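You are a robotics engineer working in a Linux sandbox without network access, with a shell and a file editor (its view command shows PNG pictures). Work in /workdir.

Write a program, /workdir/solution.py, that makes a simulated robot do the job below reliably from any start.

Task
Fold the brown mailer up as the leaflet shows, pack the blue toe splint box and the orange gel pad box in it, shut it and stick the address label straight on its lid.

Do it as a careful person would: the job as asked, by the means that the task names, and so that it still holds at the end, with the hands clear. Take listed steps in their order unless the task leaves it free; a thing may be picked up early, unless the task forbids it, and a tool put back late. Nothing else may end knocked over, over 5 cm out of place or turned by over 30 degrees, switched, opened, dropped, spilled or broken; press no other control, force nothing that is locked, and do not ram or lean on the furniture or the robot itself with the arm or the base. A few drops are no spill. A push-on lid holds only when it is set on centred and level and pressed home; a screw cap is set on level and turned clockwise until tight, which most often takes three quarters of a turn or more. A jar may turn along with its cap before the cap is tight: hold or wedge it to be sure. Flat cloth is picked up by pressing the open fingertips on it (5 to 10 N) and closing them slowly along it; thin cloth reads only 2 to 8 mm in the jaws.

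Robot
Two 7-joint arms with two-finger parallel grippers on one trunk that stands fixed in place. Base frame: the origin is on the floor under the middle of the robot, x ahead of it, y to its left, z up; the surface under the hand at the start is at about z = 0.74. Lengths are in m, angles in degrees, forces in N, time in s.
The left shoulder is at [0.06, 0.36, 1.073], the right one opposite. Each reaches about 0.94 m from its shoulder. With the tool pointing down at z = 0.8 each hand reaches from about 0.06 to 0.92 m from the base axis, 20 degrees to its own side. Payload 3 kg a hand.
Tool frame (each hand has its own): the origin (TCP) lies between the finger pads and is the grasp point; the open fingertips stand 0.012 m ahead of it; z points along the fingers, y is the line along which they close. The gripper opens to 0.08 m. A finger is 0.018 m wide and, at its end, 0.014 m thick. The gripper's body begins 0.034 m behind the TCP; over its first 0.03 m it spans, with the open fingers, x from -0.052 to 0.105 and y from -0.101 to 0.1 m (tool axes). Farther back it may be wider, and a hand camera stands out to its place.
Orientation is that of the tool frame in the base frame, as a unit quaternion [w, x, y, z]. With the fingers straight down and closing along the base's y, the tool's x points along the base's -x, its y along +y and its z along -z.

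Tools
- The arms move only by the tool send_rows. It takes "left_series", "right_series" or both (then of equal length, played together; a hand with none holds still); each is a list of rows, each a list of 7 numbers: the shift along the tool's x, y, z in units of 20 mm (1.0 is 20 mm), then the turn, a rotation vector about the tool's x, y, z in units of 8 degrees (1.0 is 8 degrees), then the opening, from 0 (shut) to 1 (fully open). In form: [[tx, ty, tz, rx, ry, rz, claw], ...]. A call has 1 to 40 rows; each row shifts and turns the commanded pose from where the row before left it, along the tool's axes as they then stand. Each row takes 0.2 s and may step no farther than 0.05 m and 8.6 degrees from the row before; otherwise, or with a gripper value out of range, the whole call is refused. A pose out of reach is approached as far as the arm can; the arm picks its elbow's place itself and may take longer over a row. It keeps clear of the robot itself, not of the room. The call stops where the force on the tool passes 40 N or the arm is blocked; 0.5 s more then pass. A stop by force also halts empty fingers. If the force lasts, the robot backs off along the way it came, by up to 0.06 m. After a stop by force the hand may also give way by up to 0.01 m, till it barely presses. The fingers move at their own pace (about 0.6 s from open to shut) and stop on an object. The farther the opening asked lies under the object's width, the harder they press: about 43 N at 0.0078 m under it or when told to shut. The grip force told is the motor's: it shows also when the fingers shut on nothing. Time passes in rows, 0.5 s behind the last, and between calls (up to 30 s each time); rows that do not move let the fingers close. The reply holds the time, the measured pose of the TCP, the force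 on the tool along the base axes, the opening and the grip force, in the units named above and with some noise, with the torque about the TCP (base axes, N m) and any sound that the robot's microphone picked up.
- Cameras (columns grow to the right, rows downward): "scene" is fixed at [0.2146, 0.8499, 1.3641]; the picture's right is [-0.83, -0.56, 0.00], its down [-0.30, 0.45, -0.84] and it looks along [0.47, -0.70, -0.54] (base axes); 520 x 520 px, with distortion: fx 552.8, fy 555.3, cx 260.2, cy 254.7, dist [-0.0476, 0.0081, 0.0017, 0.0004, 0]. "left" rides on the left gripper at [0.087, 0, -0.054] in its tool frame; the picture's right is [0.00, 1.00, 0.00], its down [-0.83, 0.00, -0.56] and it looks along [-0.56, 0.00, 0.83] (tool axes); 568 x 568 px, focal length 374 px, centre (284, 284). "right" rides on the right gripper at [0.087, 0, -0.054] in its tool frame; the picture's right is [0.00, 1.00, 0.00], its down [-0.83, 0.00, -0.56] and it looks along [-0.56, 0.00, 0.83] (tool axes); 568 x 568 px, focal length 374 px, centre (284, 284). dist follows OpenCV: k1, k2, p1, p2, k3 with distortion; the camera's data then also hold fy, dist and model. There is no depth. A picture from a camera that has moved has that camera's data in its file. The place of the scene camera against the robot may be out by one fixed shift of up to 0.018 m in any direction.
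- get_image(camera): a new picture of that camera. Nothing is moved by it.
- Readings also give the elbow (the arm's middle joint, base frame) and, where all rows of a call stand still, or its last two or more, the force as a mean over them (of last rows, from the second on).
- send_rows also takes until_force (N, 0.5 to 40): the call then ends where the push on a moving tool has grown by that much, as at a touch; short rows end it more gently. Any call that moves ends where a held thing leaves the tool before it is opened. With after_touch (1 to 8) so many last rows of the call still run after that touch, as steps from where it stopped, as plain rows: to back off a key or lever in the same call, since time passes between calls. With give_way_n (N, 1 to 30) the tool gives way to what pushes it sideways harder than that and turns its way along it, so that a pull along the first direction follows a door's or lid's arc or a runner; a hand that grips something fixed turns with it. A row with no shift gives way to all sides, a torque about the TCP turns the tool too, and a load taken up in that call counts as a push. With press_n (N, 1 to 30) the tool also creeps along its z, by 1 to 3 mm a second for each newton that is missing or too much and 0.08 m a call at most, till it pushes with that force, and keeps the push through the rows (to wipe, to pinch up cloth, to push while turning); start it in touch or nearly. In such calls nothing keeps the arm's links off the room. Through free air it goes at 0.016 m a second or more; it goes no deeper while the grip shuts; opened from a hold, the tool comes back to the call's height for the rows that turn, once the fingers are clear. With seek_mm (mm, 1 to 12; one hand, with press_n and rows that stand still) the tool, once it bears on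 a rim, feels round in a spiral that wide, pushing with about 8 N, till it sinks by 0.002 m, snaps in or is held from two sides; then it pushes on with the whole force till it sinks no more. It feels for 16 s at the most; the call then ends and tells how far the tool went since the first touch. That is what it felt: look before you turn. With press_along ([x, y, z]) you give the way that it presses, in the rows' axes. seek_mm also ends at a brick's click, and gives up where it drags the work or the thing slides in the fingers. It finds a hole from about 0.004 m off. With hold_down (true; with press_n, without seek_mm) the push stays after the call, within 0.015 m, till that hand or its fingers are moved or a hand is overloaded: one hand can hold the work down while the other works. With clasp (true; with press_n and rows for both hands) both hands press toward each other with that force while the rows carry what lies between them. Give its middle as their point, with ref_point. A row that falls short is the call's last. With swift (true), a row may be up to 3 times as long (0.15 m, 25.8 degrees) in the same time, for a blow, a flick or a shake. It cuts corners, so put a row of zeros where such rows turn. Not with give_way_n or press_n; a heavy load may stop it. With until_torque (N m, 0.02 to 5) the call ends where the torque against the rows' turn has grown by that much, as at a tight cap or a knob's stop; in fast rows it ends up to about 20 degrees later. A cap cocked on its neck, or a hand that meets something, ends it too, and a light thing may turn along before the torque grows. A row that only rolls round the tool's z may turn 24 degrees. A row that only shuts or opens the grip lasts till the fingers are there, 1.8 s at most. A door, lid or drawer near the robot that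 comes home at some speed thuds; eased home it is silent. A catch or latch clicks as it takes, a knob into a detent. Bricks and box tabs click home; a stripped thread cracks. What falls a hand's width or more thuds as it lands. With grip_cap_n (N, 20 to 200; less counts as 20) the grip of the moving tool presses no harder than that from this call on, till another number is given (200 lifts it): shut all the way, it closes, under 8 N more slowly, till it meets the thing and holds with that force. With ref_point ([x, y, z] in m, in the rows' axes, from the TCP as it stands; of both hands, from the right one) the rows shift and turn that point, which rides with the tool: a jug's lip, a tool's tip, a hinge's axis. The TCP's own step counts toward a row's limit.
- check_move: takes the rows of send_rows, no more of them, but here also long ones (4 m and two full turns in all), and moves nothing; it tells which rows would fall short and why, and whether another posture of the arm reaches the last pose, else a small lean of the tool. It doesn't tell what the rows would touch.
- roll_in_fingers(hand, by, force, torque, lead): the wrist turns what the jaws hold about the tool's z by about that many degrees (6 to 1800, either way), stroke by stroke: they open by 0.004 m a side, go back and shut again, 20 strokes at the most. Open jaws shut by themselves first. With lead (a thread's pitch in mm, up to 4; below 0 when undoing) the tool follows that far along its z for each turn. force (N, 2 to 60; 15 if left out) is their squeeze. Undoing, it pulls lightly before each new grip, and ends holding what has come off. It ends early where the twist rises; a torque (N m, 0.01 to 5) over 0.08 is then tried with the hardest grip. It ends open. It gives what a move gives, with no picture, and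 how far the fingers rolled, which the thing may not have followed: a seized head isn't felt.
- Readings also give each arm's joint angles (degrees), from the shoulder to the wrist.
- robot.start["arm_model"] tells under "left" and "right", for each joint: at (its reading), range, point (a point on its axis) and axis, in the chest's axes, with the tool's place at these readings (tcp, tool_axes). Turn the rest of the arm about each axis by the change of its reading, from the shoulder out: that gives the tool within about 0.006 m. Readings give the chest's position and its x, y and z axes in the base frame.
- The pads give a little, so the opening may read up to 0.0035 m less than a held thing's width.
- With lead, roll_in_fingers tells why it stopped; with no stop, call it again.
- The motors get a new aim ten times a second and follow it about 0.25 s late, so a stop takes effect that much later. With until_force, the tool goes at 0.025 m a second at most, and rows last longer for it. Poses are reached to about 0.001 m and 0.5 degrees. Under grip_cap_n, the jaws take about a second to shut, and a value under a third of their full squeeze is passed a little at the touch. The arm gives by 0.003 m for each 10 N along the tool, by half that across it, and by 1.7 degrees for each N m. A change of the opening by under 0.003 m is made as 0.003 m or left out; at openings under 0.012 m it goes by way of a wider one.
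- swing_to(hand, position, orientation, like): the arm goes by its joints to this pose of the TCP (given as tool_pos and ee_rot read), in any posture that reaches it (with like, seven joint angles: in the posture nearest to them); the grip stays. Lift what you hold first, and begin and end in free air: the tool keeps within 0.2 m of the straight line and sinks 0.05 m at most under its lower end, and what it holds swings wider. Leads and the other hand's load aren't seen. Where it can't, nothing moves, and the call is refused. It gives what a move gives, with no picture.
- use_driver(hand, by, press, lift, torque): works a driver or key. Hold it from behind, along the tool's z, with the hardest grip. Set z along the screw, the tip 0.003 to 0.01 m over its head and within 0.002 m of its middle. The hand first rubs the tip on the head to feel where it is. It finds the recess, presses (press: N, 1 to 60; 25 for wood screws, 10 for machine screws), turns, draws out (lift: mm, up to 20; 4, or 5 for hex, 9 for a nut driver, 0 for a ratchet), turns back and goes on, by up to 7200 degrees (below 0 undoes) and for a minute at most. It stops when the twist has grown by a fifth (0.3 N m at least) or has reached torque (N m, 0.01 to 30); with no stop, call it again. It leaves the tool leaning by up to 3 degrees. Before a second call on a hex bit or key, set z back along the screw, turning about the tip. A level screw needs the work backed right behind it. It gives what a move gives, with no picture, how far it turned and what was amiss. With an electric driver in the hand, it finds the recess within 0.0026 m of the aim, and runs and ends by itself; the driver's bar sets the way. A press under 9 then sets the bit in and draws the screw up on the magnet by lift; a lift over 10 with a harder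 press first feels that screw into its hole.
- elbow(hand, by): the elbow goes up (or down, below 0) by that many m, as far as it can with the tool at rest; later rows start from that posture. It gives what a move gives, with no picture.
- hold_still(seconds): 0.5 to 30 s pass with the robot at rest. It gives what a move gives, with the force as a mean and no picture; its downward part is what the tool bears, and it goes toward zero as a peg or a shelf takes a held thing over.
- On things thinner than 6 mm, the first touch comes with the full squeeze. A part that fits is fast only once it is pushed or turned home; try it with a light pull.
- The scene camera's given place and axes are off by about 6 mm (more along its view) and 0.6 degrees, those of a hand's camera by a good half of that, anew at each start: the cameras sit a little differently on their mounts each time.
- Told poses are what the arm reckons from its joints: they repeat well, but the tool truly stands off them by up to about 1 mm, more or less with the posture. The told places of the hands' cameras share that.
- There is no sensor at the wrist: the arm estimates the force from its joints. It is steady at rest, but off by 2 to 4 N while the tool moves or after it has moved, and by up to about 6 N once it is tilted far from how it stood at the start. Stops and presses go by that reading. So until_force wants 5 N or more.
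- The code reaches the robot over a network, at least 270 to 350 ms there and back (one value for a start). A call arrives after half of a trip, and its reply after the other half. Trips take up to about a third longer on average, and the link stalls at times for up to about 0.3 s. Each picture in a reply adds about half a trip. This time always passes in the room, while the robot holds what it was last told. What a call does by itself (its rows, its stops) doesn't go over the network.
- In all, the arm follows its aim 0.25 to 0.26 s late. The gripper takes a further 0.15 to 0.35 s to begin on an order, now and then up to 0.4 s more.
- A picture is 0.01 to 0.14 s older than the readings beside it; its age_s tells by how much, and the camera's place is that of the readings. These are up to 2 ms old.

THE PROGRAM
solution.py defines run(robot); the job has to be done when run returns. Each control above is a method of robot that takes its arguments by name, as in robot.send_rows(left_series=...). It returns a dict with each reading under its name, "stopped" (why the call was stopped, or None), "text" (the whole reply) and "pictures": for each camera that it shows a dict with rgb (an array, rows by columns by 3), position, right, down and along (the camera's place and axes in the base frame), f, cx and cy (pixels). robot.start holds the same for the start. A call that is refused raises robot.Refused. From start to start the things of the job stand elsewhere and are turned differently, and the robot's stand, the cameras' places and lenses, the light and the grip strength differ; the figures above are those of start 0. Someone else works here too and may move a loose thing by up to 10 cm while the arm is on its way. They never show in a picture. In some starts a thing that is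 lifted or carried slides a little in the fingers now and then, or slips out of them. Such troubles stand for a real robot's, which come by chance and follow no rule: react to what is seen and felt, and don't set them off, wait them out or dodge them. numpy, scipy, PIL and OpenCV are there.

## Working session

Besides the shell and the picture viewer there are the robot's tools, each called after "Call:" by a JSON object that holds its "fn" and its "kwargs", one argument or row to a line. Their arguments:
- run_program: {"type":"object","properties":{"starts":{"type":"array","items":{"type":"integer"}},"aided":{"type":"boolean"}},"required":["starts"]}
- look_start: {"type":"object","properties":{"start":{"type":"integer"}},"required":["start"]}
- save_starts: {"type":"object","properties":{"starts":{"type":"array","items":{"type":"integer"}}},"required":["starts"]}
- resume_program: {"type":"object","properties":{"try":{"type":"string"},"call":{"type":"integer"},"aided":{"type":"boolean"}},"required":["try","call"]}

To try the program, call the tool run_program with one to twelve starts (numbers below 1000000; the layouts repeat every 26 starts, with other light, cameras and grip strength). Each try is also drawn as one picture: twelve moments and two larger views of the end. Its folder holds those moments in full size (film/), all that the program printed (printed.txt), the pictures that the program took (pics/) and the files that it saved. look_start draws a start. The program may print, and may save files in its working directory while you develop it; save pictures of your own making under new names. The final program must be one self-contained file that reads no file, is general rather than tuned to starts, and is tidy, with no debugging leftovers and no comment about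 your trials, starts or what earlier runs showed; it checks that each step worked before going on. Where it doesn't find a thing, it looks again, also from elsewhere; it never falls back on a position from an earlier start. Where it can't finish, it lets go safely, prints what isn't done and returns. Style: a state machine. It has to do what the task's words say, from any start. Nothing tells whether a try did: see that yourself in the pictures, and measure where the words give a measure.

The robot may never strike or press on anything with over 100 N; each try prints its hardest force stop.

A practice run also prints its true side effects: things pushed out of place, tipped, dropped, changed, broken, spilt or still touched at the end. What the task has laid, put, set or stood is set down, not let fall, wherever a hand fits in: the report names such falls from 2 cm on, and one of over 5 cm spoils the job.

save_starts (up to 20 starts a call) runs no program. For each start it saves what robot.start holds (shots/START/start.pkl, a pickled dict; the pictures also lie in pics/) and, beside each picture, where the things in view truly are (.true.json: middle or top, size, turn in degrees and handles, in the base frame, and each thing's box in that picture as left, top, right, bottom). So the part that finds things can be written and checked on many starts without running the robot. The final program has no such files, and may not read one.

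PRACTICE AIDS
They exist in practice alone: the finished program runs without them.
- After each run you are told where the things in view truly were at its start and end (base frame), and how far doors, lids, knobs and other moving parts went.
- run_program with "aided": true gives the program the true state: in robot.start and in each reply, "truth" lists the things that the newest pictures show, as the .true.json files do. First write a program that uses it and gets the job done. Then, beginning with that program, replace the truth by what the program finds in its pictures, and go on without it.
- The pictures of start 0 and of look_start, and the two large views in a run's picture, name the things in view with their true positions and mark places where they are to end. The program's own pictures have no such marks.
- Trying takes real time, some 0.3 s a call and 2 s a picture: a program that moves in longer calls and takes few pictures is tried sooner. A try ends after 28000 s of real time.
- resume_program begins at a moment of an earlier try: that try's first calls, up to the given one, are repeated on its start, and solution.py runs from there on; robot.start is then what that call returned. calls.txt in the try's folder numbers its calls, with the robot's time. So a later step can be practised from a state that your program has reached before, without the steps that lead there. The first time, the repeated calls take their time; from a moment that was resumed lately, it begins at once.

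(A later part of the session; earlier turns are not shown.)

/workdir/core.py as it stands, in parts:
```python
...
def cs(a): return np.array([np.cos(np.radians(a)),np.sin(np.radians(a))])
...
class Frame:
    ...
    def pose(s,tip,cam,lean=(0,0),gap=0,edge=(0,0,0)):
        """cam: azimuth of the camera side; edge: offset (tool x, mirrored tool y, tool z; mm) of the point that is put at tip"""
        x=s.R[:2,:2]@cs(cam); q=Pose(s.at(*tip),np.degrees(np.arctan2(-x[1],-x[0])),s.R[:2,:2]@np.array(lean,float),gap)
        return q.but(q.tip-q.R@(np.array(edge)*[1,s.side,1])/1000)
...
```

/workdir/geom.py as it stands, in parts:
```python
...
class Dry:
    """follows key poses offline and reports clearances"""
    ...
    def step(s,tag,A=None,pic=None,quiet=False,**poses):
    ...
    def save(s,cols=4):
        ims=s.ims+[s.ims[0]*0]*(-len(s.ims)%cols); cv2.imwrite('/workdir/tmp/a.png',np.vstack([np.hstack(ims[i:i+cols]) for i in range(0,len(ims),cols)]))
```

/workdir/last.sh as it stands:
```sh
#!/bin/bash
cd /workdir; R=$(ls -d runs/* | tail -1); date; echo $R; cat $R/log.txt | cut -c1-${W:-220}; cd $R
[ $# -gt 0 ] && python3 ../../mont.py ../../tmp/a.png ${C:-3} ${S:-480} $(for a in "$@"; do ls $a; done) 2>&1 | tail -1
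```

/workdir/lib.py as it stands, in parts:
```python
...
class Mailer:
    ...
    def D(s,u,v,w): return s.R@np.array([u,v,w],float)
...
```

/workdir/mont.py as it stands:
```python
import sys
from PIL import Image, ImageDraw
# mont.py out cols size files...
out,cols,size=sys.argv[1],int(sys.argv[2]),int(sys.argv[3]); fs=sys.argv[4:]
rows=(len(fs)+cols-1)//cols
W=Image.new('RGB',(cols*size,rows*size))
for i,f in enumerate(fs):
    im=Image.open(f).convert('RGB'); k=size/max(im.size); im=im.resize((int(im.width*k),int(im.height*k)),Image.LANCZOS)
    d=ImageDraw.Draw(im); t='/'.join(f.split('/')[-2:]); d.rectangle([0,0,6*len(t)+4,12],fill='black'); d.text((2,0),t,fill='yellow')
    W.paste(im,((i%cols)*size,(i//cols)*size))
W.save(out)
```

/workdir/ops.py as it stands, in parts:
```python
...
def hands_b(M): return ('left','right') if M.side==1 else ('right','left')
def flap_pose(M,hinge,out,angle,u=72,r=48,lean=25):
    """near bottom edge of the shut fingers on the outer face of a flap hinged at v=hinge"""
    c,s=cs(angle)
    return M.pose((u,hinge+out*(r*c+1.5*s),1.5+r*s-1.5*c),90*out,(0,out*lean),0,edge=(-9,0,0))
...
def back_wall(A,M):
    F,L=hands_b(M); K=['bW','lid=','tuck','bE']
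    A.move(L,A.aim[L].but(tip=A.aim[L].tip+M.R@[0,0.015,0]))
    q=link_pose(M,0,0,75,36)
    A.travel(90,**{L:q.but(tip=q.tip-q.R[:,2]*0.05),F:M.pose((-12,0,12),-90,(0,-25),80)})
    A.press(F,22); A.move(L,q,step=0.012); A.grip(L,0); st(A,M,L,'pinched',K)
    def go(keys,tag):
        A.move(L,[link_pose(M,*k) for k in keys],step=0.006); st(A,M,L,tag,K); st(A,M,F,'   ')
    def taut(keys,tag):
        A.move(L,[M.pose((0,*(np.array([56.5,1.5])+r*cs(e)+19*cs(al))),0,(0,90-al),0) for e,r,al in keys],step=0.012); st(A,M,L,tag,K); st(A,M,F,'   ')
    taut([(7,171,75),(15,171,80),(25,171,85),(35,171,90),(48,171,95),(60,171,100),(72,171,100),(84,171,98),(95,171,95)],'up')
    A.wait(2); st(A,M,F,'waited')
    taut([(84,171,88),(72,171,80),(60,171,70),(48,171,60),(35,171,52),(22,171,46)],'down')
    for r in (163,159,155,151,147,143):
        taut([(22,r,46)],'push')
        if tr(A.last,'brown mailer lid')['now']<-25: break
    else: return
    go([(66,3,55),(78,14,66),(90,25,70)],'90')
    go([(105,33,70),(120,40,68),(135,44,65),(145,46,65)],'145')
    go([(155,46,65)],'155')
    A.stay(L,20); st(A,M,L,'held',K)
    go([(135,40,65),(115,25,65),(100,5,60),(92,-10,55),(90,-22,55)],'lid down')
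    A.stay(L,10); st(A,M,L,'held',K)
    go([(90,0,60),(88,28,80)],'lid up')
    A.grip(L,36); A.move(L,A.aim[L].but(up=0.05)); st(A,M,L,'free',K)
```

```bash
cd /workdir && cat lib.py && cat geom.py && cat d2.py
```

```text
import numpy as np, cv2, pickle
from scipy.spatial.transform import Rotation as Rot
np.set_printoptions(precision=4,suppress=True,linewidth=200)
def log(*a):
    with open('log.txt','a') as f: print(*a,file=f)
HANDS=('left','right')
def unit(v):
    v=np.asarray(v,float); return v/np.linalg.norm(v)
def rot(axis,deg): return Rot.from_rotvec(unit(axis)*np.radians(deg)).as_matrix()
def q2R(q): return Rot.from_quat([q[1],q[2],q[3],q[0]]).as_matrix()
def R2q(R):
    q=Rot.from_matrix(R).as_quat(); return [float(q[3]),float(q[0]),float(q[1]),float(q[2])]
DOWN=np.array([[-1.,0,0],[0,1,0],[0,0,-1]])
CAMP=np.array([0.087,0,-0.054])
CAMR=np.array([[0,1,0],unit([-0.827,0,-0.562]),unit([-0.562,0,0.827])]).T
def look_pose(eye,target,down):
    a=unit(np.subtract(target,eye)); d=np.asarray(down,float); d=unit(d-a*(d@a)); r=np.cross(d,a)
    R=np.array([r,d,a]).T@CAMR.T
    return np.asarray(eye)-R@CAMP,R
class Halt(Exception): pass
class Bot:
    def __init__(s,robot):
        s.r=robot; s.last=robot.start; s.cmd={}; s.n=0
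        for h in HANDS: s.sync(h); 
        s.g={h:min(1,s.last[h+'_opening']/0.08) for h in HANDS}
    def pose(s,h): return np.array(s.last[h+'_tool_pos']),q2R(s.last[h+'_ee_rot'])
    def sync(s,h): s.cmd[h]=s.pose(h)
    def force(s,h): return np.array(s.last[h+'_force'])
    def rows(s,h,poses):
        p,R=s.cmd[h]; out=[]
        for q,Q,g in poses:
            out.append([*(R.T@(q-p)/0.02),*(np.degrees(Rot.from_matrix(R.T@Q).as_rotvec())/8),float(np.clip(g,0,1))])
            p,R=q,Q
        return [[float(x) for x in r] for r in out]
    def send(s,paths,**kw):
        n=max(len(v) for v in paths.values())
        paths={h:list(v)+[v[-1]]*(n-len(v)) for h,v in paths.items()}
        for i in range(0,n,40):
            s.last=s.r.send_rows(**{h+'_series':s.rows(h,v[i:i+40]) for h,v in paths.items()},**kw)
            for h,v in paths.items():
                q,Q,g=v[i:i+40][-1]; s.cmd[h]=(q,Q); s.g[h]=g
            for k in s.last:
                if 'reach' in k: log('SHORT',k,s.last[k]); raise Halt(k)
            known=('left_','right_','chest','time','stopp','stops so','left joints','right joints')
            for l in s.last['text'].split('\n'):
                if not l.startswith(known): log('  TEXT',l[:200])
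            if s.last['stopped']:
                log('STOP',s.last['stopped'][:75])
                for h in paths: s.sync(h)
                if 'until_force' not in kw or 'limit' in s.last['stopped']: raise Halt(s.last['stopped'])
                return False
        if 'press_n' in kw:
            for h in paths: s.sync(h)
        return True
    def line(s,h,p=None,R=None,g=None,step=0.03,turn=8,start=None,n=None):
        p0,R0=start or s.cmd[h]
        p=p0 if p is None else np.asarray(p,float); R=R0 if R is None else R; g=s.g[h] if g is None else g
        rv=Rot.from_matrix(R0.T@R).as_rotvec()
        n=n or max(1,int(np.ceil(max(np.linalg.norm(p-p0)/step,np.degrees(np.linalg.norm(rv))/turn))))
        return [(p0+(p-p0)*k/n,R0@Rot.from_rotvec(rv*k/n).as_matrix(),g) for k in range(1,n+1)]
    def go(s,h,p=None,R=None,g=None,step=0.03,turn=8,**kw):
        return s.send({h:s.line(h,p,R,g,step,turn)},**kw)
    def show(s,h,tag=''):
        p,R=s.pose(h); q,Q=s.cmd[h]
        print(tag,h,'t',s.last['time'],'p',p,'err mm',np.round((p-q)*1000,1),'deg',round(np.degrees(Rot.from_matrix(Q.T@R).magnitude()),1),'F',s.force(h),'open',s.last[h+'_opening'],'J',s.last[h+'_joint angles'])
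    def pic(s,cam,name=None):
        r=s.r.get_image(camera=cam); p=r['pictures'][cam]
        if name:
            pickle.dump((p,r.get('truth')),open(name+'.pkl','wb')); cv2.imwrite(name+'.png',p['rgb'][:,:,::-1])
        return p

def frame(x,z):
    z=unit(z); x=np.asarray(x,float); x=unit(x-z*(x@z)); return np.array([x,np.cross(z,x),z]).T
class Mailer:
    def __init__(s,c,yaw): s.c=np.array([c[0],c[1],0.74]); s.yaw=yaw; s.R=rot([0,0,1],yaw)
    def P(s,u,v,w): return s.c+s.R@np.array([u,v,w])/1000
    def D(s,u,v,w): return s.R@np.array([u,v,w],float)
    def inv(s,p): return s.R.T@(p-s.c)*1000
    def tip(s,tip,x,z):
        R=frame(s.D(*x),s.D(*z)); return s.P(*tip)-R[:,2]*0.012,R
def tr(r,name):
    for t in r['truth']:
        if t['name']==name: return t
SH={'left':'L','right':'R','front':'f','back':'b','inner':'in','outer':'out','wall':'W','top':'top','ear':'E','lid':'lid','wing':'wing','tuck':'tuck','flap':''}
def angs(r):
    o=[]
    for t in sorted(r.get('truth',[]),key=lambda t:t['name']):
        if 'now' in t: o.append(''.join(SH.get(w,w) for w in t['name'].split()[2:])+'=%g'%t['now'])
        elif t['name']=='brown mailer': o.append('M%s y%g t%g'%(t['centre'],t['yaw'],t['tilt']))
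    return ' '.join(o)

def state(b,M,h,tag,keys=None):
    p,R=b.pose(h); a=angs(b.last)
    if keys: a=' '.join(x for x in a.split() if any(x.startswith(k) for k in keys))
    log(tag,h[0],b.last['time'],np.round(M.inv(p+R[:,2]*0.012),1),'c',np.round(M.inv(b.cmd[h][0]+b.cmd[h][1][:,2]*0.012),1),'F',np.round(M.R.T@b.force(h),1),a)
def corner(M,out,along,s,w,tilt,side=1):
    """finger's near bottom edge at distance s along out, height w; hand leans outward by tilt; side=1: camera outside"""
    o=np.array([*out,0.]); t=np.array([-o[1],o[0],0]); a=np.radians(tilt); up=np.array([0,0,1.])
    z=-o*np.sin(a)-up*np.cos(a); x=o*np.cos(a)-up*np.sin(a)
    return M.tip(o*s+t*along+up*w+9*x,side*x,z)
"""offline geometry: hand, arm and mailer models (mm for the hand and mailer)"""
import numpy as np, cv2, pickle
from functools import lru_cache
from scipy.spatial.transform import Rotation as Rot
from lib import rot, unit, frame, Mailer
I3=np.eye(3)
@lru_cache(None)
def hand_boxes(gap):
    B=[]
    def box(n,x,y,z,R=I3):
        lo=np.array([x[0],y[0],z[0]],float); hi=np.array([x[1],y[1],z[1]],float); B.append((n,(lo+hi)/2,abs(hi-lo)/2,R))
    for s,n in ((1,'+'),(-1,'-')):
        g=gap/2
        box('pad'+n,(-9,9),(s*g,s*(g+14.5)),(-7,12))
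        box('fing'+n,(-10,10),(s*(g+2),s*(g+20)),(-16,-7))
        box('fing'+n,(-10.5,10.5),(s*(g+2),s*(g+26)),(-35,-16))
    box('body',(-21,21),(-102,102),(-104,-34)); box('body',(-26,26),(-60,60),(-104,-40)); box('body',(-32,32),(-32,32),(-112,-80))
    box('block',(-54,-28),(-19,19),(-83,-44))
    B.append(('cam',np.array([95.,0,-66]),np.array([15.,18,13]),rot([0,1,0],-34)))
    B.append(('stalk',np.array([56.,0,-83]),np.array([32.,6,6]),rot([0,1,0],-24)))
    for a in (0,45): B.append(('wrist',np.array([0.,0,-185]),np.array([38.,38,75]),rot([0,0,1],a)))
    box('bump',(-30,30),(0,90),(-152,-112)); box('cable',(-8,8),(-106,0),(-125,-104))
    return B
@lru_cache(None)
def hand_points(gap):
    P=[];N=[]
    for n,c,h,R in hand_boxes(gap):
        st=4 if n[:3] in('pad','fin') else 9
        g=[np.linspace(-x,x,max(2,int(2*x/st)+1)) for x in h]
        X=np.stack(np.meshgrid(*g),-1).reshape(-1,3); X=X[(np.abs(X)>h-1e-6).any(1)]
        P.append(X@R.T+c); N+=[n]*len(X)
    return np.vstack(P),np.array(N)
def hand_sdf(X,gap):
    D=[]
    for n,c,h,R in hand_boxes(gap):
        q=np.abs((X-c)@R)-h; D.append(np.linalg.norm(np.maximum(q,0),axis=1)+np.minimum(q.max(1),0))
    return np.array(D)
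def G(g): return int(round(g*80))
def hand_vs_points(pose,X):
    p,R,g=pose; D=hand_sdf((X-p)@R*1000,G(g)); i=np.unravel_index(D.argmin(),D.shape)
    return D[i],hand_boxes(G(g))[i[0]][0],i[1]
def hand_world(pose):
    p,R,g=pose; P,N=hand_points(G(g)); return p+P@R.T/1000,N
def hand_hand(a,b):
    X,N=hand_world(b); d,n,i=hand_vs_points(a,X); return d,n,N[i]
def hand_table(pose,edge):
    X,N=hand_world(pose); q=np.stack([edge-X[:,0],X[:,2]-0.74],1)*1000
    d=np.linalg.norm(np.maximum(q,0),axis=1)+np.minimum(q.max(1),0); return d.min(),N[d.argmin()]
# ---- mailer: name: parent, hinge point (flat uv), outward direction, polygon (flat uv)
def mirror(P): return [(-u,v) for u,v in P]
def rect(u0,u1,v0,v1): return [(u0,v0),(u1,v0),(u1,v1),(u0,v1)]
PAN={'base':(None,None,None,rect(-93.2,93.2,-56.5,56.5)),
 'fW':('base',(0,-56.5),(0,-1),rect(-90,90,-116.5,-56.5)),'bW':('base',(0,56.5),(0,1),rect(-90,90,56.5,117.9)),
 'lid':('bW',(0,117.9),(0,1),rect(-82,82,117.9,227)),
 'tuck':('lid',(0,227),(0,1),[(-77.5,227),(77.5,227),(77.5,263),(72,276),(60,281),(-60,281),(-72,276),(-77.5,263)])}
EAR=[(0,2.5),(47,2.5),(51,6),(51,43),(26,57.5),(0,58)]
for s,n in ((1,'R'),(-1,'L')):
    m=lambda P:[(s*u,v) for u,v in P]
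    PAN[n+'fE']=('fW',(s*89.9,0),(s,0),m([(89.9+a,-56.5-b) for a,b in EAR]))
    PAN[n+'bE']=('bW',(s*89.9,0),(s,0),m([(89.9+a,56.5+b) for a,b in EAR]))
    PAN[n+'lidwing']=('lid',(s*82,0),(s,0),m([(82+a,117.9+b) for a,b in [(0,2),(10,4),(22,11),(33,22),(44,37),(50,48),(51,84),(0,104)]]))
    PAN[n+'outW']=('base',(s*93.2,0),(s,0),m(rect(93.2,154.3,-57.5,57.5)))
    PAN[n+'Wtop']=(n+'outW',(s*154.3,0),(s,0),m(rect(154.3,161.1,-54,54)))
    PAN[n+'inW']=(n+'Wtop',(s*161.1,0),(s,0),m([(161.1,-54),(220,-51),(220,-40),(222.5,-39),(222.5,-21),(220,-20),(220,20),(222.5,21),(222.5,39),(220,40),(220,51),(161.1,54)]))
def panel_frames(A):
    T={'base':(I3,np.zeros(3))}
    for n,(par,h,o,P) in PAN.items():
        if par is None: continue
        R=rot([o[1],-o[0],0],A.get(n,0)); h=np.array([*h,1.5]); Rp,tp=T[par]; T[n]=(Rp@R,tp+Rp@(h-R@h))
    return T
def flat2box(A,n,u,v,w=1.5):
    R,t=panel_frames(A)[n]; return R@np.array([u,v,w])+t
@lru_cache(None)
def panel_pts(n):
    P=np.array(PAN[n][3],float); o=[]
    for a,b in zip(P,np.roll(P,-1,0)): o+=list(np.linspace(a,b,int(np.linalg.norm(b-a)/2)+2))
    lo,hi=P.min(0),P.max(0)
    o+=[(u,v) for u in np.arange(lo[0],hi[0],5) for v in np.arange(lo[1],hi[1],5) if cv2.pointPolygonTest(P.astype(np.float32),(float(u),float(v)),False)>0]
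    return np.c_[np.array(o),np.full(len(o),1.5)]
def hand_mailer(pose,M,A,lim=6):
    out=[]
    for n,(R,t) in panel_frames(A).items():
        X=M.c+(panel_pts(n)@R.T+t)@M.R.T/1000
        D=hand_sdf((X-pose[0])@pose[1]*1000,G(pose[2])).min(1)-1.45; seen={}
        for (bn,*_),d in zip(hand_boxes(G(pose[2])),D):
            bn=bn.rstrip('+-') if pose[2]<0.05 else bn
            if d<lim: seen[bn]=min(d,seen.get(bn,99))
        out+=['%s/%s%+.0f'%(bn,n,d) for bn,d in seen.items()]
    return out
# ---- arms
AM=pickle.load(open('/workdir/shots/0/start.pkl','rb'))['arm_model']; CH=np.array([0,0,1.073])
class Arm:
    def __init__(s,h):
        m=AM[h]; s.q0=np.radians(m['at']); s.lim=np.radians(m['range']); s.pt=np.array(m['point'])+CH; s.ax=np.array([unit(a) for a in m['axis']])
        s.tcp=np.array(m['tcp'])+CH; s.R=Rot.from_matrix(np.array(m['tool_axes']).T).as_matrix()
    def fk(s,q):
        R=I3; t=np.zeros(3); P=[];A=[]
        Q=Rot.from_rotvec(s.ax*(q-s.q0)[:,None]).as_matrix()
        for i in range(7):
            P.append(R@s.pt[i]+t); A.append(R@s.ax[i]); t=t+R@(s.pt[i]-Q[i]@s.pt[i]); R=R@Q[i]
        return R@s.tcp+t,R@s.R,np.array(P),np.array(A)
    def ik(s,p,R,q,it=40):
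        q=q.copy(); mid=s.lim.mean(1); half=(s.lim[:,1]-s.lim[:,0])/2
        for k in range(it):
            x,Q,P,A=s.fk(q); e=np.r_[p-x,0.3*Rot.from_matrix(R@Q.T).as_rotvec()]
            if np.linalg.norm(e)<2e-4 and k>1: break
            J=np.vstack([np.cross(A,x-P).T,0.3*A.T]); Jp=J.T@np.linalg.inv(J@J.T+2e-4*np.eye(6))
            z=(q-mid)/half; g=-0.3*z**7; g[2]-=0.03*q[2]
            dq=Jp@e+((np.eye(7)-Jp@J)@g if k<it-10 else 0); dq*=min(1,0.3/np.abs(dq).max()); q=np.clip(q+dq,s.lim[:,0],s.lim[:,1])
        return q,np.linalg.norm(e)*1000
    def caps(s,q):
        x,Q,P,A=s.fk(q); w=P[4]; j7=x-Q[:,2]*0.207; e=P[3]
        return [(P[0],e,0.075),(e,e*.35+w*.65,0.075),(e*.35+w*.65,w,0.06),(w-A[5]*0.03,w+A[5]*0.03,0.06),(w,j7,0.052)]
ARM={h:Arm(h) for h in('left','right')}
def caps_pts(c): return np.vstack([np.c_[np.linspace(a,b,8),np.full(8,r)] for a,b,r in c])
def arm_arm(qs,poses):
    C={h:caps_pts(ARM[h].caps(qs[h])) for h in qs}; a,b=C['left'],C['right']
    d=(np.linalg.norm(a[:,None,:3]-b[None,:,:3],axis=2)-a[:,None,3]-b[None,:,3]).min()*1000
    for h,o in(('left','right'),('right','left')):
        p,R,g=poses[h]; d=min(d,(hand_sdf((C[o][:,:3]-p)@R*1000,G(g)).min(0)-C[o][:,3]*1000).min())
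    return d
def arm_table(h,q,edge):
    C=caps_pts(ARM[h].caps(q))[8:]; return (C[:,2]-C[:,3]-0.74).min()*1000
def draw(M,A,poses,edge=0.4,qs=None,view=(-60,25),size=480,span=0.55,centre=(0,20,70),extra=()):
    az,el=np.radians(view); a=-(M.R@np.array([np.cos(el)*np.cos(az),np.cos(el)*np.sin(az),np.sin(el)])); r=unit(np.cross(a,[0,0,1])); d=np.cross(a,r); c=M.P(*centre)
    F=[]
    def quad(P,col,sub=4):
        P=np.array(P)
        if len(P)==4 and sub>1:
            t=np.linspace(0,1,sub+1); g=lambda i,j:(P[0]*(1-t[i])+P[1]*t[i])*(1-t[j])+(P[3]*(1-t[i])+P[2]*t[i])*t[j]
            for i in range(sub):
                for j in range(sub): F.append((np.array([g(i,j),g(i+1,j),g(i+1,j+1),g(i,j+1)]),col,0))
        else: F.append((P,col,1))
    for n,(R,t) in panel_frames(A).items():
        P=np.array(PAN[n][3]); quad(M.c+(np.c_[P,np.full(len(P),1.5)]@R.T+t)@M.R.T/1000,(90,160,210) if n in('base','lid') or 'out' in n else (70,130,190) if n[-1]=='E' or 'wing' in n else (120,185,225))
    for h,(p,R,g) in poses.items():
        for n,cc,hh,Q in hand_boxes(G(g)):
            for ax in range(3):
                for sg in(-1,1):
                    o=[k for k in range(3) if k!=ax]; X=np.zeros((4,3)); X[:,ax]=sg; X[:,o]=[(-1,-1),(1,-1),(1,1),(-1,1)]
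                    quad(p+((X*hh)@Q.T+cc)@R.T/1000,(60,60,60) if n[:3] in('pad','cam','blo','sta') else (230,200,200) if h=='left' else (200,230,200),3 if hh.max()>30 else 1)
    im=np.full((size,size,3),255,np.uint8); pr=lambda P:np.int32(np.c_[(P-c)@r,(P-c)@d]/span*size+size/2)
    cv2.fillPoly(im,[pr(np.array([[edge,-.6,.74],[edge,.7,.74],[1.1,.7,.74],[1.1,-.6,.74]]))],(225,225,225))
    for P,col,ol in sorted(F,key=lambda f:-(f[0].mean(0)@a)):
        n=np.cross(P[1]-P[0],P[2]-P[0]); k=0.6+0.4*abs(unit(n+1e-12)@unit([.3,.5,.8])); cv2.fillPoly(im,[pr(P)],tuple(float(x*k) for x in col))
        if ol: cv2.polylines(im,[pr(P)],True,(0,0,0),1)
    for h,q in (qs or {}).items():
        for p0,p1,rr in ARM[h].caps(q): u=pr(np.array([p0,p1])); cv2.line(im,tuple(map(int,u[0])),tuple(map(int,u[1])),(255,0,0) if h=='left' else (0,160,0),2)
    return im
class Dry:
    """follows key poses offline and reports clearances"""
    def __init__(s,M,edge):
        s.M=M; s.edge=edge; s.q={h:ARM[h].q0.copy() for h in ARM}; s.pose={h:(*ARM[h].fk(s.q[h])[:2],1) for h in ARM}; s.A={}; s.ims=[]
    def step(s,tag,A=None,pic=None,quiet=False,**poses):
        s.A.update(A or {}); o=[]
        for h,(p,R,g) in poses.items():
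            p0,R0,_=s.pose[h]; rv=Rot.from_matrix(R0.T@R).as_rotvec(); n=int(max(np.linalg.norm(p-p0)/0.04,np.linalg.norm(rv)/0.15))+1
            for k in range(1,n+1): s.q[h],e=ARM[h].ik(p0+(p-p0)*k/n,R0@Rot.from_rotvec(rv*k/n).as_matrix(),s.q[h])
            s.pose[h]=(p,R,g)
            if e>1: o.append('%s UNREACHED %.0f'%(h[0],e))
        d,a,b=hand_hand(s.pose['left'],s.pose['right'])
        if d<25: o.append('HH %s/%s %.0f'%(a,b,d))
        d=arm_arm(s.q,s.pose)
        if d<25: o.append('AA %.0f'%d)
        for h in ARM:
            c=hand_mailer(s.pose[h],s.M,s.A); d,n=hand_table(s.pose[h],s.edge)
            if d<6 and not(n[:3]=='pad' and d>1): c.append('%s/table%+.0f'%(n,d))
            if arm_table(h,s.q[h],s.edge)<10: c.append('ARM LOW')
            if c or h in poses: o.append(h[0].upper()+':'+' '.join(c)+(' J'+','.join('%.0f'%x for x in np.degrees(s.q[h])) if h in poses and not quiet else ''))
        print(tag,' | '.join(o))
        if pic:
            im=draw(s.M,s.A,s.pose,s.edge,s.q,view=pic); cv2.putText(im,str(tag),(3,14),0,0.5,(0,0,255)); s.ims.append(im)
    def save(s,cols=4):
        ims=s.ims+[s.ims[0]*0]*(-len(s.ims)%cols); cv2.imwrite('/workdir/tmp/a.png',np.vstack([np.hstack(ims[i:i+cols]) for i in range(0,len(ims),cols)]))
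from geom import Dry; import lib
from ops import *
M=Frame([0.455,0.06],180); D=Dry(lib.Mailer(M.c,M.yaw),0.40)
F,L='left','right'
D.step('hold',left=M.pose((-5,152,7),-90,(0,-25),80).t(),right=flap_pose(M,227,1,-16,71).t(),pic=(0,25))
for t in (40,90,130): D.step(t,{'tuck':t},right=flap_pose(M,227,1,t,71,44).t(),pic=(0,25) if t==130 else None)
D.step('hold',left=M.pose((-5,-12,7),-90,(0,-25),80).t())
for k in [(0,0,70),(0,0,50),(30,-16,50),(90,25,90),(140,47,90),(115,25,85),(90,-22,50)]:
    D.step(k,{'bW':k[0],'lid':k[1]-k[0],'tuck':k[2]-k[1]},right=link_pose(M,*k,3).t(),pic=(0,25) if k[0]>80 or k[0]==30 else None)
D.save()
```

View /workdir/start0/pics/000_scene.png

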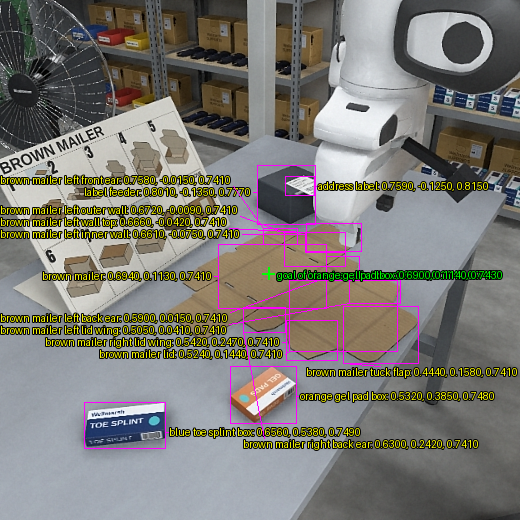

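```bash
cd /workdir && python3 - <<'E'
s=open('ops.py').read()
s=s.replace("(72,171,100),(84,171,98),(95,171,95)],'up')","(72,171,98),(84,171,92)],'up')")
s=s.replace("taut([(84,171,88),(72,171,80)","taut([(72,171,80)")
open('ops.py','w').write(s)
E
```

```text
(no output)
```

Call:
{"fn": "resume_program", "kwargs": {
  "try": "020_start8",
  "call": 13,
  "aided": true
}}

```text
start 8: the program ran to its end; ended at 117 s after 25 calls; force stops 0; side effects: parcel is still touched; picture: runs/025_start8/film.png
truly, at the start (base frame, m): brown mailer middle [0.62, 0.112, 0.741], turned -167.0 degrees; blue toe splint box middle [0.563, 0.429, 0.749], turned 107.0 degrees; brown mailer inside top [0.621, 0.108, 0.743], turned -167.0 degrees; orange gel pad box middle [0.801, 0.289, 0.748], turned 56.0 degrees; address label middle [0.601, -0.273, 0.815], turned -103.0 degrees; label feeder middle [0.643, -0.282, 0.777], turned -103.0 degrees; brown mailer right lid wing middle [0.556, -0.08, 0.741], turned to 0.0 degrees (shut 90.0, open 0.0); brown mailer tuck flap middle [0.676, -0.136, 0.741], turned to -0.0 degrees (shut 90.0, open 0.0); brown mailer right front ear middle [0.489, 0.17, 0.741], turned to -0.0 degrees (shut 90.0, open 0.0); brown mailer front wall middle [0.601, 0.197, 0.741], turned to 0.0 degrees (shut 90.0, open 0.0); brown mailer lid middle [0.658, -0.056, 0.741], turned to -0.0 degrees (shut 90.0, open 0.0); brown mailer right back ear middle [0.527, 0.003, 0.741], turned to 0.0 degrees (shut 90.0, open 0.0); brown mailer back wall middle [0.639, 0.027, 0.741], turned to -0.0 degrees (shut 90.0, open 0.0); brown mailer left lid wing middle [0.76, -0.034, 0.741], turned to 0.0 degrees (shut 90.0, open 0.0); brown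 mailer left front ear middle [0.713, 0.221, 0.741], turned to -0.0 degrees (shut 90.0, open 0.0); brown mailer right outer wall middle [0.499, 0.085, 0.741], turned to -0.0 degrees (shut 90.0, open 0.0)
truly, at the end (base frame, m): brown mailer middle [0.499, 0.113, 0.741], turned -180.0 degrees; blue toe splint box middle [0.563, 0.429, 0.749], turned 107.0 degrees; brown mailer inside top [0.499, 0.109, 0.743], turned -180.0 degrees; orange gel pad box middle [0.801, 0.289, 0.748], turned 56.0 degrees; address label middle [0.601, -0.273, 0.815], turned -103.0 degrees; brown mailer tuck flap middle [0.499, -0.061, 0.872], turned to 47.6 degrees (shut 90.0, open 0.0); brown mailer back wall middle [0.499, 0.052, 0.772], turned to 81.7 degrees (shut 90.0, open 0.0); brown mailer front wall middle [0.498, 0.2, 0.742], turned to 0.0 degrees (shut 90.0, open 0.0); brown mailer left outer wall middle [0.623, 0.114, 0.742], turned to -0.0 degrees (shut 90.0, open 0.0); brown mailer lid middle [0.499, -0.002, 0.824], turned to -57.9 degrees (shut 90.0, open 0.0); brown mailer left back ear middle [0.613, 0.046, 0.769], turned to -17.2 degrees (shut 90.0, open 0.0); brown mailer left front ear middle [0.613, 0.199, 0.742], turned to 0.0 degrees (shut 90.0, open 0.0); brown mailer right outer wall middle [0.375, 0.113, 0.741], turned to -0.5 degrees (shut 90.0, open 0.0); brown mailer right back ear middle [0.385, 0.045, 0.769], turned to -17.2 degrees (shut 90.0, open 0.0); brown mailer left wall top middle [0.656, 0.114, 0.742], turned to -0.0 degrees (shut 90.0, open 0.0); brown mailer right lid wing middle [0.394, -0.003, 0.824], turned to 0.1 degrees (shut 90.0, open 0.0)
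truly, parts that move: brown mailer right lid wing turns from 90 (shut) to 0 (open) degrees: 0 at the start, 0 to 0.1 on the way, 0.1 at the end; brown mailer tuck flap turns from 90 (shut) to 0 (open) degrees: -0 at the start, -0 to 79.3 on the way, 47.6 at the end; brown mailer right front ear turns from 90 (shut) to 0 (open) degrees: -0 at the start, -0 to -0 on the way, 0 at the end; brown mailer front wall turns from 90 (shut) to 0 (open) degrees: 0 at the start, 0 to 0 on the way, 0 at the end; brown mailer lid turns from 90 (shut) to 0 (open) degrees: -0 at the start, -110.7 to 8.1 on the way, -57.9 at the end; brown mailer right back ear turns from 90 (shut) to 0 (open) degrees: 0 at the start, -33.7 to 0 on the way, -17.2 at the end; brown mailer back wall turns from 90 (shut) to 0 (open) degrees: -0 at the start, -0 to 149.1 on the way, 81.7 at the end; brown mailer left lid wing turns from 90 (shut) to 0 (open) degrees: 0 at the start, 0 to 0.2 on the way, 0.1 at the end
```

```bash
cd /workdir && ./last.sh
```

```text
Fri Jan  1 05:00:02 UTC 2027
runs/025_start8
pinched r 43.6 [  0.3 231.9  20.4] c [ -0.  231.9  19.9] F [-0.5  1.5  0. ] g 0.0029 M[0.497,0.112,0.741] y-179 t0 bW=0 LbE=0.1 lid=-0 tuck=75.2
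up r 49.5 [  1.8  73.  190.5] c [  0.   73.7 190.6] F [ 4.8  2.6 -2.2] g 0.0029 M[0.497,0.111,0.741] y-179 t0 bW=78.9 LbE=0.1 lid=8.1 RbE=0 tuck=5.7
    l 49.5 [-11.7   0.3   6.3] c [-12.    0.    3.8] F [ 3.3 -2.8 29.8] g 0.0799 M[0.497,0.111,0.741] y-179 t0
waited l 52.3 [-11.8   0.3   6.3] c [-12.    0.    3.8] F [ 3.2 -2.6 29.8] g 0.0799 M[0.497,0.111,0.741] y-179 t0
down r 57.2 [ -0.2 228.6  80.1] c [ -0.  228.2  79.2] F [-0.3  3.   1.8] g 0.0029 M[0.497,0.111,0.741] y-179 t0 bW=23.6 LbE=0.1 lid=-2.3 tuck=25
    l 57.2 [-11.9   0.2   6.3] c [-12.    0.    3.8] F [ 3.1 -3.1 30.3] g 0.0799 M[0.497,0.111,0.741] y-179 t0
push r 58.2 [ -0.8 228.   78. ] c [  0.  220.8  76.2] F [ 1.6 16.1  6.8] g 0.0029 M[0.498,0.112,0.741] y-179 t0 bW=23.7 LbE=0.1 lid=-3.8 tuck=27.7
    l 58.2 [-12.   -0.6   6.5] c [-12.    0.    3.8] F [ 3.4 -5.5 27. ] g 0.0799 M[0.498,0.112,0.741] y-179 t0
push r 59.3 [ -1.3 226.9  76.6] c [  0.  217.1  74.7] F [ 1.6 19.4  8.4] g 0.0029 M[0.498,0.114,0.741] y-179 t0 bW=24.1 LbE=0.1 lid=-5.2 tuck=29.3
    l 59.3 [-12.9  -2.1   6.3] c [-12.    0.    3.8] F [ 2.6 -8.4 27.3] g 0.0799 M[0.498,0.114,0.741] y-179 t0
push r 60.3 [ -1.2 222.   75.5] c [  0.  213.4  73.2] F [-0.5 15.4  7.1] g 0.0029 M[0.498,0.115,0.741] y-180 t0 bW=38.5 LbE=0.1 lid=-27.4 tuck=36.9
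    l 60.3 [-13.1  -3.    6.4] c [-12.    0.    3.8] F [ 2.3 -9.5 26.8] g 0.0799 M[0.498,0.115,0.741] y-180 t0
90 r 64.1 [ -0.5 163.7 127.9] c [  0.  161.9 126.9] F [-1.8  6.8  3.5] g 0.0029 M[0.498,0.115,0.741] y-180 t0 bW=85.3 LbE=0.1 lid=-60 RbE=0 tuck=45.4
    l 64.1 [-13.1  -2.9   6.4] c [-12.    0.    3.8] F [ 2.2 -9.8 26.6] g 0.0799 M[0.498,0.115,0.741] y-180 t0
145 r 67.8 [  0.3  92.5 135.4] c [  0.   90.  132.4] F [2.2 7.  8.9] g 0.0029 M[0.498,0.114,0.741] y-180 t0 bW=140.7 LbE=-10.5 lid=-96 RbE=-10.5 tuck=20.8
    l 67.8 [-13.2  -2.8   6.4] c [-12.    0.    3.8] F [ 1.7 -9.3 26.5] g 0.0799 M[0.498,0.114,0.741] y-180 t0
155 r 69.1 [  0.4  88.6 128.4] c [  0.   84.7 123.1] F [ 3.4 12.5 13.4] g 0.0029 M[0.499,0.114,0.741] y-180 t0 bW=147.9 LbE=-28.5 lid=-103.9 RbE=-28.5 tuck=22
    l 69.1 [-13.2  -2.7   6.4] c [-12.    0.    3.8] F [ 1.6 -9.2 26.1] g 0.0799 M[0.499,0.114,0.741] y-180 t0
held r 91.7 [  0.2  88.  127.1] c [  0.   84.7 123.1] F [ 1.2 11.6 12.5] g 0.0029 M[0.499,0.114,0.741] y-180 t0 bW=149.1 LbE=-33.7 lid=-105 RbE=-33.7 tuck=21.9
lid down r 98.0 [  0.1 168.9  37.6] c [  0.  168.6  37.6] F [1.1 2.3 2.9] g 0.0029 M[0.499,0.114,0.741] y-180 t0 bW=88.7 LbE=-17.2 lid=-110.7 RbE=-17.2 tuck=76.9
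    l 98.0 [-13.2  -2.    6.6] c [-12.    0.    3.8] F [ 1.1 -6.5 26.6] g 0.0799 M[0.499,0.114,0.741] y-180 t0
held r 109.7 [ -0.3 169.1  37.7] c [  0.  168.6  37.6] F [-1.2  2.5  2.9] g 0.0029 M[0.499,0.114,0.741] y-180 t0 bW=88.7 LbE=-17.2 lid=-110.7 RbE=-17.2 tuck=76.9
lid up r 114.1 [  0.5 158.2 133. ] c [  0.  158.3 132.8] F [-3.   1.1  1.1] g 0.0029 M[0.499,0.113,0.741] y-180 t0 bW=87.2 LbE=-17.2 lid=-59.6 RbE=-17.2 tuck=52.4
    l 114.1 [-13.1  -1.6   6.2] c [-12.    0.    3.8] F [ 1.5 -4.8 27.5] g 0.0799 M[0.499,0.113,0.741] y-180 t0
free r 117.0 [  0.5 158.  182.7] c [  0.  158.3 182.8] F [-0.6 -0.4  0.3] g 0.0356 M[0.499,0.113,0.741] y-180 t0 bW=81.7 LbE=-17.2 lid=-57.9 RbE=-17.2 tuck=47.6
```

View /workdir/runs/025_start8/film.png

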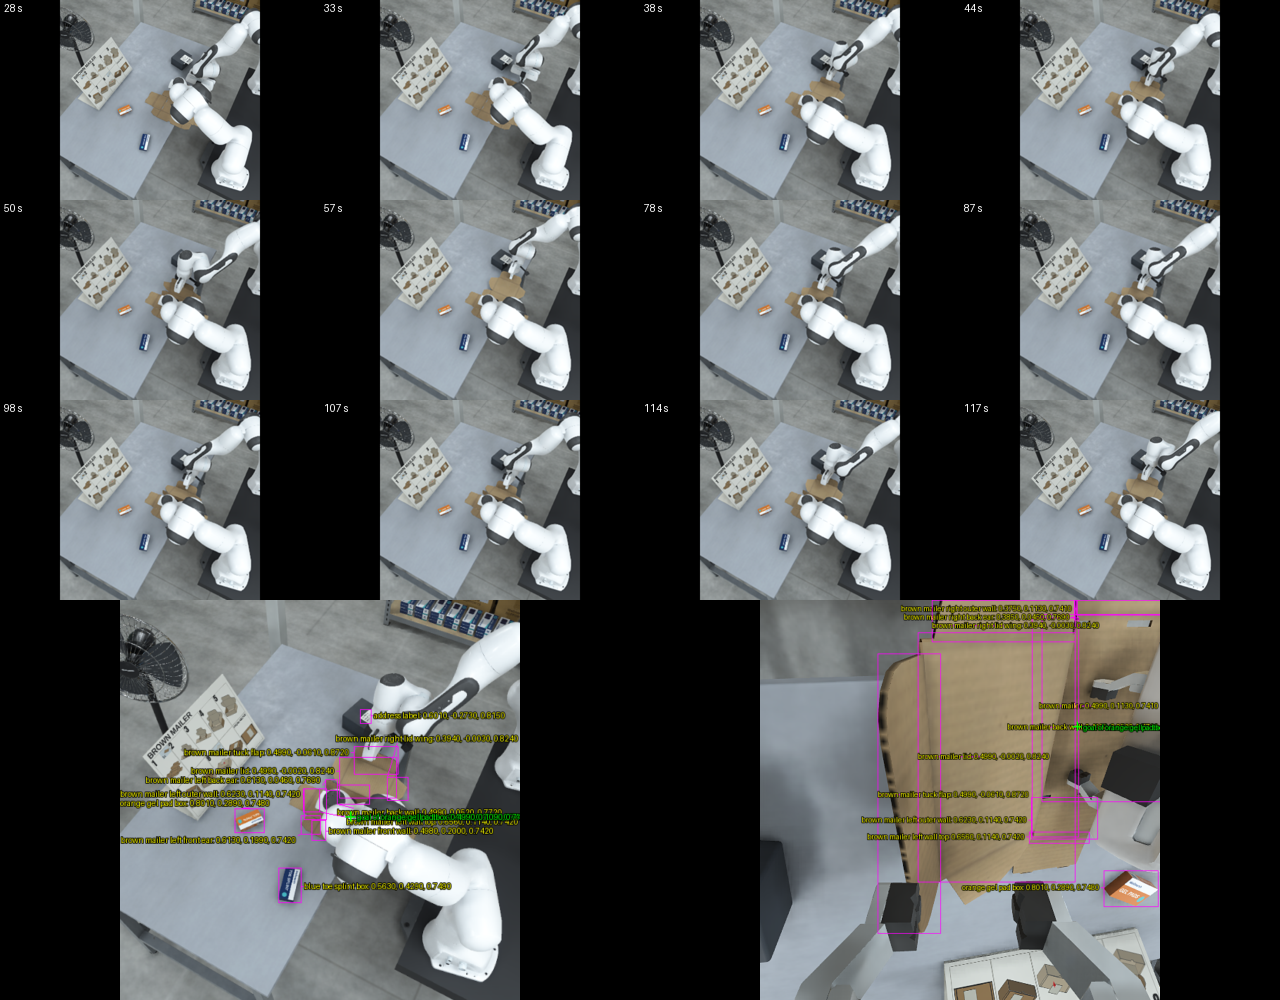

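```bash
cd /workdir && cat > d2.py <<'E'
from geom import Dry; import lib
from ops import *
import sys
for hold in [((-50,8,3.3),-90,(0,0)),((-50,5,3.3),-90,(-8,3)),((-50,10,3.3),-90,(-10,0))]:
    M=Frame([0.447,0.06],180); D=Dry(lib.Mailer(M.c,M.yaw),0.40); print(hold)
    D.A={'bW':82,'lid':-58,'tuck':47,'LbE':-17,'RbE':-17}
    D.step('pre',right=M.pose((-50,8,100),0,(0,0),80).t(),quiet=True)
    D.step('hold',right=M.pose(*hold,80).t(),left=flap_pose(M,-56.5,-1,-16,72).t(),pic=(0,25))
    for t in (40,90,120,148): D.step(t,{'fW':t,'LfE':-30*(t>140),'RfE':-30*(t>140)},left=flap_pose(M,-56.5,-1,t,72,48,30).t(),pic=(0,25) if t>80 else None)
D.save()
E
python3 d2.py
```

```text
((-50, 8, 3.3), -90, (0, 0))
pre R:
hold HH body/cam 25 | AA -1 | L:pad/fW-3 fing/fW-2 pad/RfE+2 fing/RfE-1 fing+/table+4 J50,25,-17,149,106,29,-160 | R:pad+/base+0 pad-/base+0 block/bW+1 block/lid+2 pad+/LoutW+0 J84,50,-40,110,51,40,101
40 HH body/cam 4 | AA 19 | L:pad/fW-4 fing/fW+6 pad/RfE+2 J48,16,-18,153,100,31,-155 | R:pad+/base+0 pad-/base+0 block/bW+1 block/lid+2 pad+/LoutW+0
90 HH body/cam 2 | AA 0 | L:pad/fW+1 pad/RfE+2 J50,13,-14,152,99,27,-149 | R:pad+/base+0 pad-/base+0 block/bW+1 block/lid+2 pad+/LoutW+0
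120 HH body/cam 2 | AA -20 | L:pad/fW+1 pad/RfE+2 J51,16,-12,150,101,26,-148 | R:pad+/base+0 pad-/base+0 block/bW+1 block/lid+2 pad+/LoutW+0
148 HH block/body 1 | AA -41 | L:pad/fW+0 pad/RfE+2 J52,20,-11,146,105,26,-150 | R:pad+/base+0 pad-/base+0 fing+/fW+2 fing-/fW+2 block/bW+1 block/lid+2 fing+/LfE+4 body/LfE+5 pad+/LoutW+0
((-50, 5, 3.3), -90, (-8, 3))
pre R:
hold AA 20 | L:pad/fW-3 fing/fW-2 pad/RfE+2 fing/RfE-1 fing+/table+4 J50,25,-17,149,106,29,-160 | R:pad+/base-4 pad-/base+6 block/bW+1 block/lid+1 block/Llidwing+5 pad+/LoutW-7 pad+/table-5 J71,47,-30,107,45,44,102
40 HH body/cam 15 | L:pad/fW-4 fing/fW+6 pad/RfE+2 J48,16,-18,153,100,31,-155 | R:pad+/base-4 pad-/base+6 block/bW+1 block/lid+1 block/Llidwing+5 pad+/LoutW-7 pad+/table-5
90 HH body/cam 12 | AA 19 | L:pad/fW+1 pad/RfE+2 J50,13,-14,152,99,27,-149 | R:pad+/base-4 pad-/base+6 block/bW+1 block/lid+1 block/Llidwing+5 pad+/LoutW-7 pad+/table-5
120 HH body/cam 11 | AA 1 | L:pad/fW+1 pad/RfE+2 J51,16,-12,150,101,26,-148 | R:pad+/base-4 pad-/base+6 block/bW+1 block/lid+1 block/Llidwing+5 pad+/LoutW-7 pad+/table-5
148 HH body/body 12 | AA -17 | L:pad/fW+0 pad/RfE+2 J52,20,-11,146,105,26,-150 | R:pad+/base-4 pad-/base+6 fing+/fW+5 pad-/fW+3 fing-/fW+1 block/bW+1 block/lid+1 fing+/LfE+4 body/LfE-1 block/Llidwing+5 pad+/LoutW-7 pad+/table-5
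((-50, 10, 3.3), -90, (-10, 0))
pre R:
hold AA 20 | L:pad/fW-3 fing/fW-2 pad/RfE+2 fing/RfE-1 fing+/table+4 J50,25,-17,149,106,29,-160 | R:pad+/base-4 block/bW-1 block/lid-0 block/Llidwing+2 pad+/LoutW-7 pad+/table-6 J74,49,-35,105,46,50,103
40 HH body/cam 17 | L:pad/fW-4 fing/fW+6 pad/RfE+2 J48,16,-18,153,100,31,-155 | R:pad+/base-4 block/bW-1 block/lid-0 block/Llidwing+2 pad+/LoutW-7 pad+/table-6
90 HH body/cam 15 | AA 19 | L:pad/fW+1 pad/RfE+2 J50,13,-14,152,99,27,-149 | R:pad+/base-4 block/bW-1 block/lid-0 block/Llidwing+2 pad+/LoutW-7 pad+/table-6
120 HH body/cam 13 | AA 2 | L:pad/fW+1 pad/RfE+2 J51,16,-12,150,101,26,-148 | R:pad+/base-4 block/bW-1 block/lid-0 block/Llidwing+2 pad+/LoutW-7 pad+/table-6
148 HH body/body 13 | AA -14 | L:pad/fW+0 pad/RfE+2 J52,20,-11,146,105,26,-150 | R:pad+/base-4 pad-/fW+5 fing-/fW+4 block/bW-1 block/lid-0 body/LfE+0 block/Llidwing+2 pad+/LoutW-7 pad+/table-6
```

```bash
cd /workdir && cat > d2.py <<'E'
from geom import Dry; import lib
from ops import *
import sys
def wp(M,t,lean,u=74,r=48):
    c,s=cs(t)
    return M.pose((u,-56.5-(r*c+1.5*s),1.5+r*s-1.5*c),0,(0,-lean),0,edge=(0,14.5,0))
for yaw,side,y in((180,1,0.06),(0,-1,0.0)):
    M=Frame([0.447,y],yaw,side); D=Dry(lib.Mailer(M.c,M.yaw),0.40); F,L=hands_b(M); print(yaw)
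    D.A={'bW':82,'lid':-58,'tuck':47,'LbE':-17,'RbE':-17}
    D.step('pre',**{L:M.pose((-50,8,100),0,(0,0),80).t()},quiet=True)
    D.step('hold',**{L:M.pose((-55,2,3.3),-90,(0,0),80).t(),F:wp(M,-16,25).t()},pic=(0,25))
    for t,l in ((40,30),(90,40),(132,45)): D.step(t,{'fW':t,'LfE':-30*(t>140),'RfE':-30*(t>140)},**{F:wp(M,t,l).t()},pic=(0,25))
D.save()
E
python3 d2.py
```

```text
180
pre R:
hold HH body/body 6 | AA -24 | L:pad/fW-7 fing/fW-0 pad/RfE+5 fing/RfE+4 J30,23,4,148,105,20,-70 | R:pad+/base+1 pad-/base+0 pad+/LoutW+0 J84,52,-41,108,52,41,101
40 HH body/body 9 | AA -5 | L:pad/fW-2 fing/fW+6 pad/RfE+5 J28,14,4,153,98,24,-63 | R:pad+/base+1 pad-/base+0 pad+/LoutW+0
90 HH body/cable 10 | AA -25 | L:pad/fW-7 pad/RfE+5 J27,12,5,153,103,33,-66 | R:pad+/base+1 pad-/base+0 pad+/LoutW+0
132 HH body/body 1 | AA -30 | L:pad/fW-1 pad/RfE+6 J28,16,6,150,109,37,-71 | R:pad+/base+1 pad-/base+0 body/fW+2 body/LfE+3 pad+/LoutW+0
0
pre L:
hold HH body/body 6 | AA -33 | L:pad+/base+0 pad-/base+1 pad-/RoutW+0 J76,44,-34,118,46,33,99 | R:pad/fW-7 fing/fW-0 pad/LfE+5 fing/LfE+4 J2,34,39,138,113,1,-80
40 HH body/body 10 | AA -8 | L:pad+/base+0 pad-/base+1 pad-/RoutW+0 | R:pad/fW-2 fing/fW+6 pad/LfE+5 J-10,27,50,145,101,5,-66
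90 HH bump/body 14 | AA -28 | L:pad+/base+0 pad-/base+1 pad-/RoutW+0 | R:pad/fW-7 pad/LfE+5 J-9,24,49,145,107,16,-71
132 HH body/body 2 | AA -32 | L:pad+/base+0 pad-/base+1 body/fW+2 body/RfE+3 pad-/RoutW+0 | R:pad/fW-1 pad/LfE+6 J-5,29,46,141,114,19,-80
```

```bash
cd /workdir && python3 -c "
import pickle
m=pickle.load(open('shots/0/start.pkl','rb'))['arm_model']
for h in m: 
    print(h, m[h]['at'], m[h]['range'], m[h]['axis'], m[h]['point']) if isinstance(m[h],dict) else print(h,m[h])
"; grep -h "joint angles" runs/025_start8/*.txt | head -5; ls runs/025_start8; head -c 1500 runs/025_start8/calls.txt
```

```text
left [2.87, -31.56, 1.21, 152.44, 0.81, 59.14, 3.6] [[-164.0, 164.0], [-99.0, 99.0], [-164.0, 164.0], [6.0, 174.0], [-164.0, 164.0], [-33.0, 179.0], [-209.0, 119.0]] [[0.0, 0.0, -1.0], [0.0501, 0.9987, 0.0], [0.5227, -0.0262, -0.8521], [0.0681, 0.9976, 0.0111], [-0.8566, 0.0528, 0.5134], [0.0609, 0.9981, -0.0011], [0.0006, 0.001, 1.0]] [[0.06, 0.36, 0.0], [0.06, 0.36, 0.0], [-0.1052, 0.3683, 0.2693], [-0.0351, 0.363, 0.3124], [0.336, 0.3391, 0.1861], [0.336, 0.3391, 0.1861], [0.4238, 0.3336, 0.0791]]
right [14.74, 18.5, 4.95, 100.08, -1.89, 61.43, 20.39] [[-164.0, 164.0], [-99.0, 99.0], [-164.0, 164.0], [6.0, 174.0], [-164.0, 164.0], [-33.0, 179.0], [-209.0, 119.0]] [[0.0, 0.0, 1.0], [-0.2544, 0.9671, 0.0], [0.3069, 0.0807, 0.9483], [-0.3326, 0.9427, 0.0274], [0.8243, 0.3046, -0.4773], [-0.3475, 0.9377, -0.0016], [0.0016, -0.0011, -1.0]] [[0.06, -0.36, 0.0], [0.06, -0.36, 0.0], [0.157, -0.3345, 0.2997], [0.2306, -0.3078, 0.2736], [0.5849, -0.1796, 0.1628], [0.5849, -0.1796, 0.1628], [0.6676, -0.1491, 0.0559]]
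calls.txt
film
film.png
log.txt
printed.txt
solution.py
1 2.4 s send_rows
2 5.9 s send_rows
3 7.6 s send_rows
4 10.8 s send_rows
5 12.3 s send_rows
6 13.3 s send_rows
7 14.4 s send_rows
8 18.1 s send_rows
9 19.8 s send_rows
10 21.7 s send_rows
11 23.9 s send_rows
12 27.8 s send_rows
13 31.6 s send_rows
14 32.9 s send_rows
15 36.7 s send_rows
16 38.2 s send_rows
17 39.2 s send_rows
18 40.3 s send_rows
19 42.1 s send_rows
20 43.6 s send_rows
21 49.5 s send_rows
22 52.3 s hold_still
23 57.2 s send_rows
24 58.2 s send_rows
25 59.3 s send_rows
26 60.3 s send_rows
27 64.1 s send_rows
28 67.8 s send_rows
29 69.1 s send_rows
30 78.0 s send_rows
31 86.8 s send_rows
32 91.7 s send_rows
33 98.0 s send_rows
34 106.8 s send_rows
35 109.7 s send_rows
36 114.1 s send_rows
37 115.5 s send_rows
38 117.0 s send_rows
```

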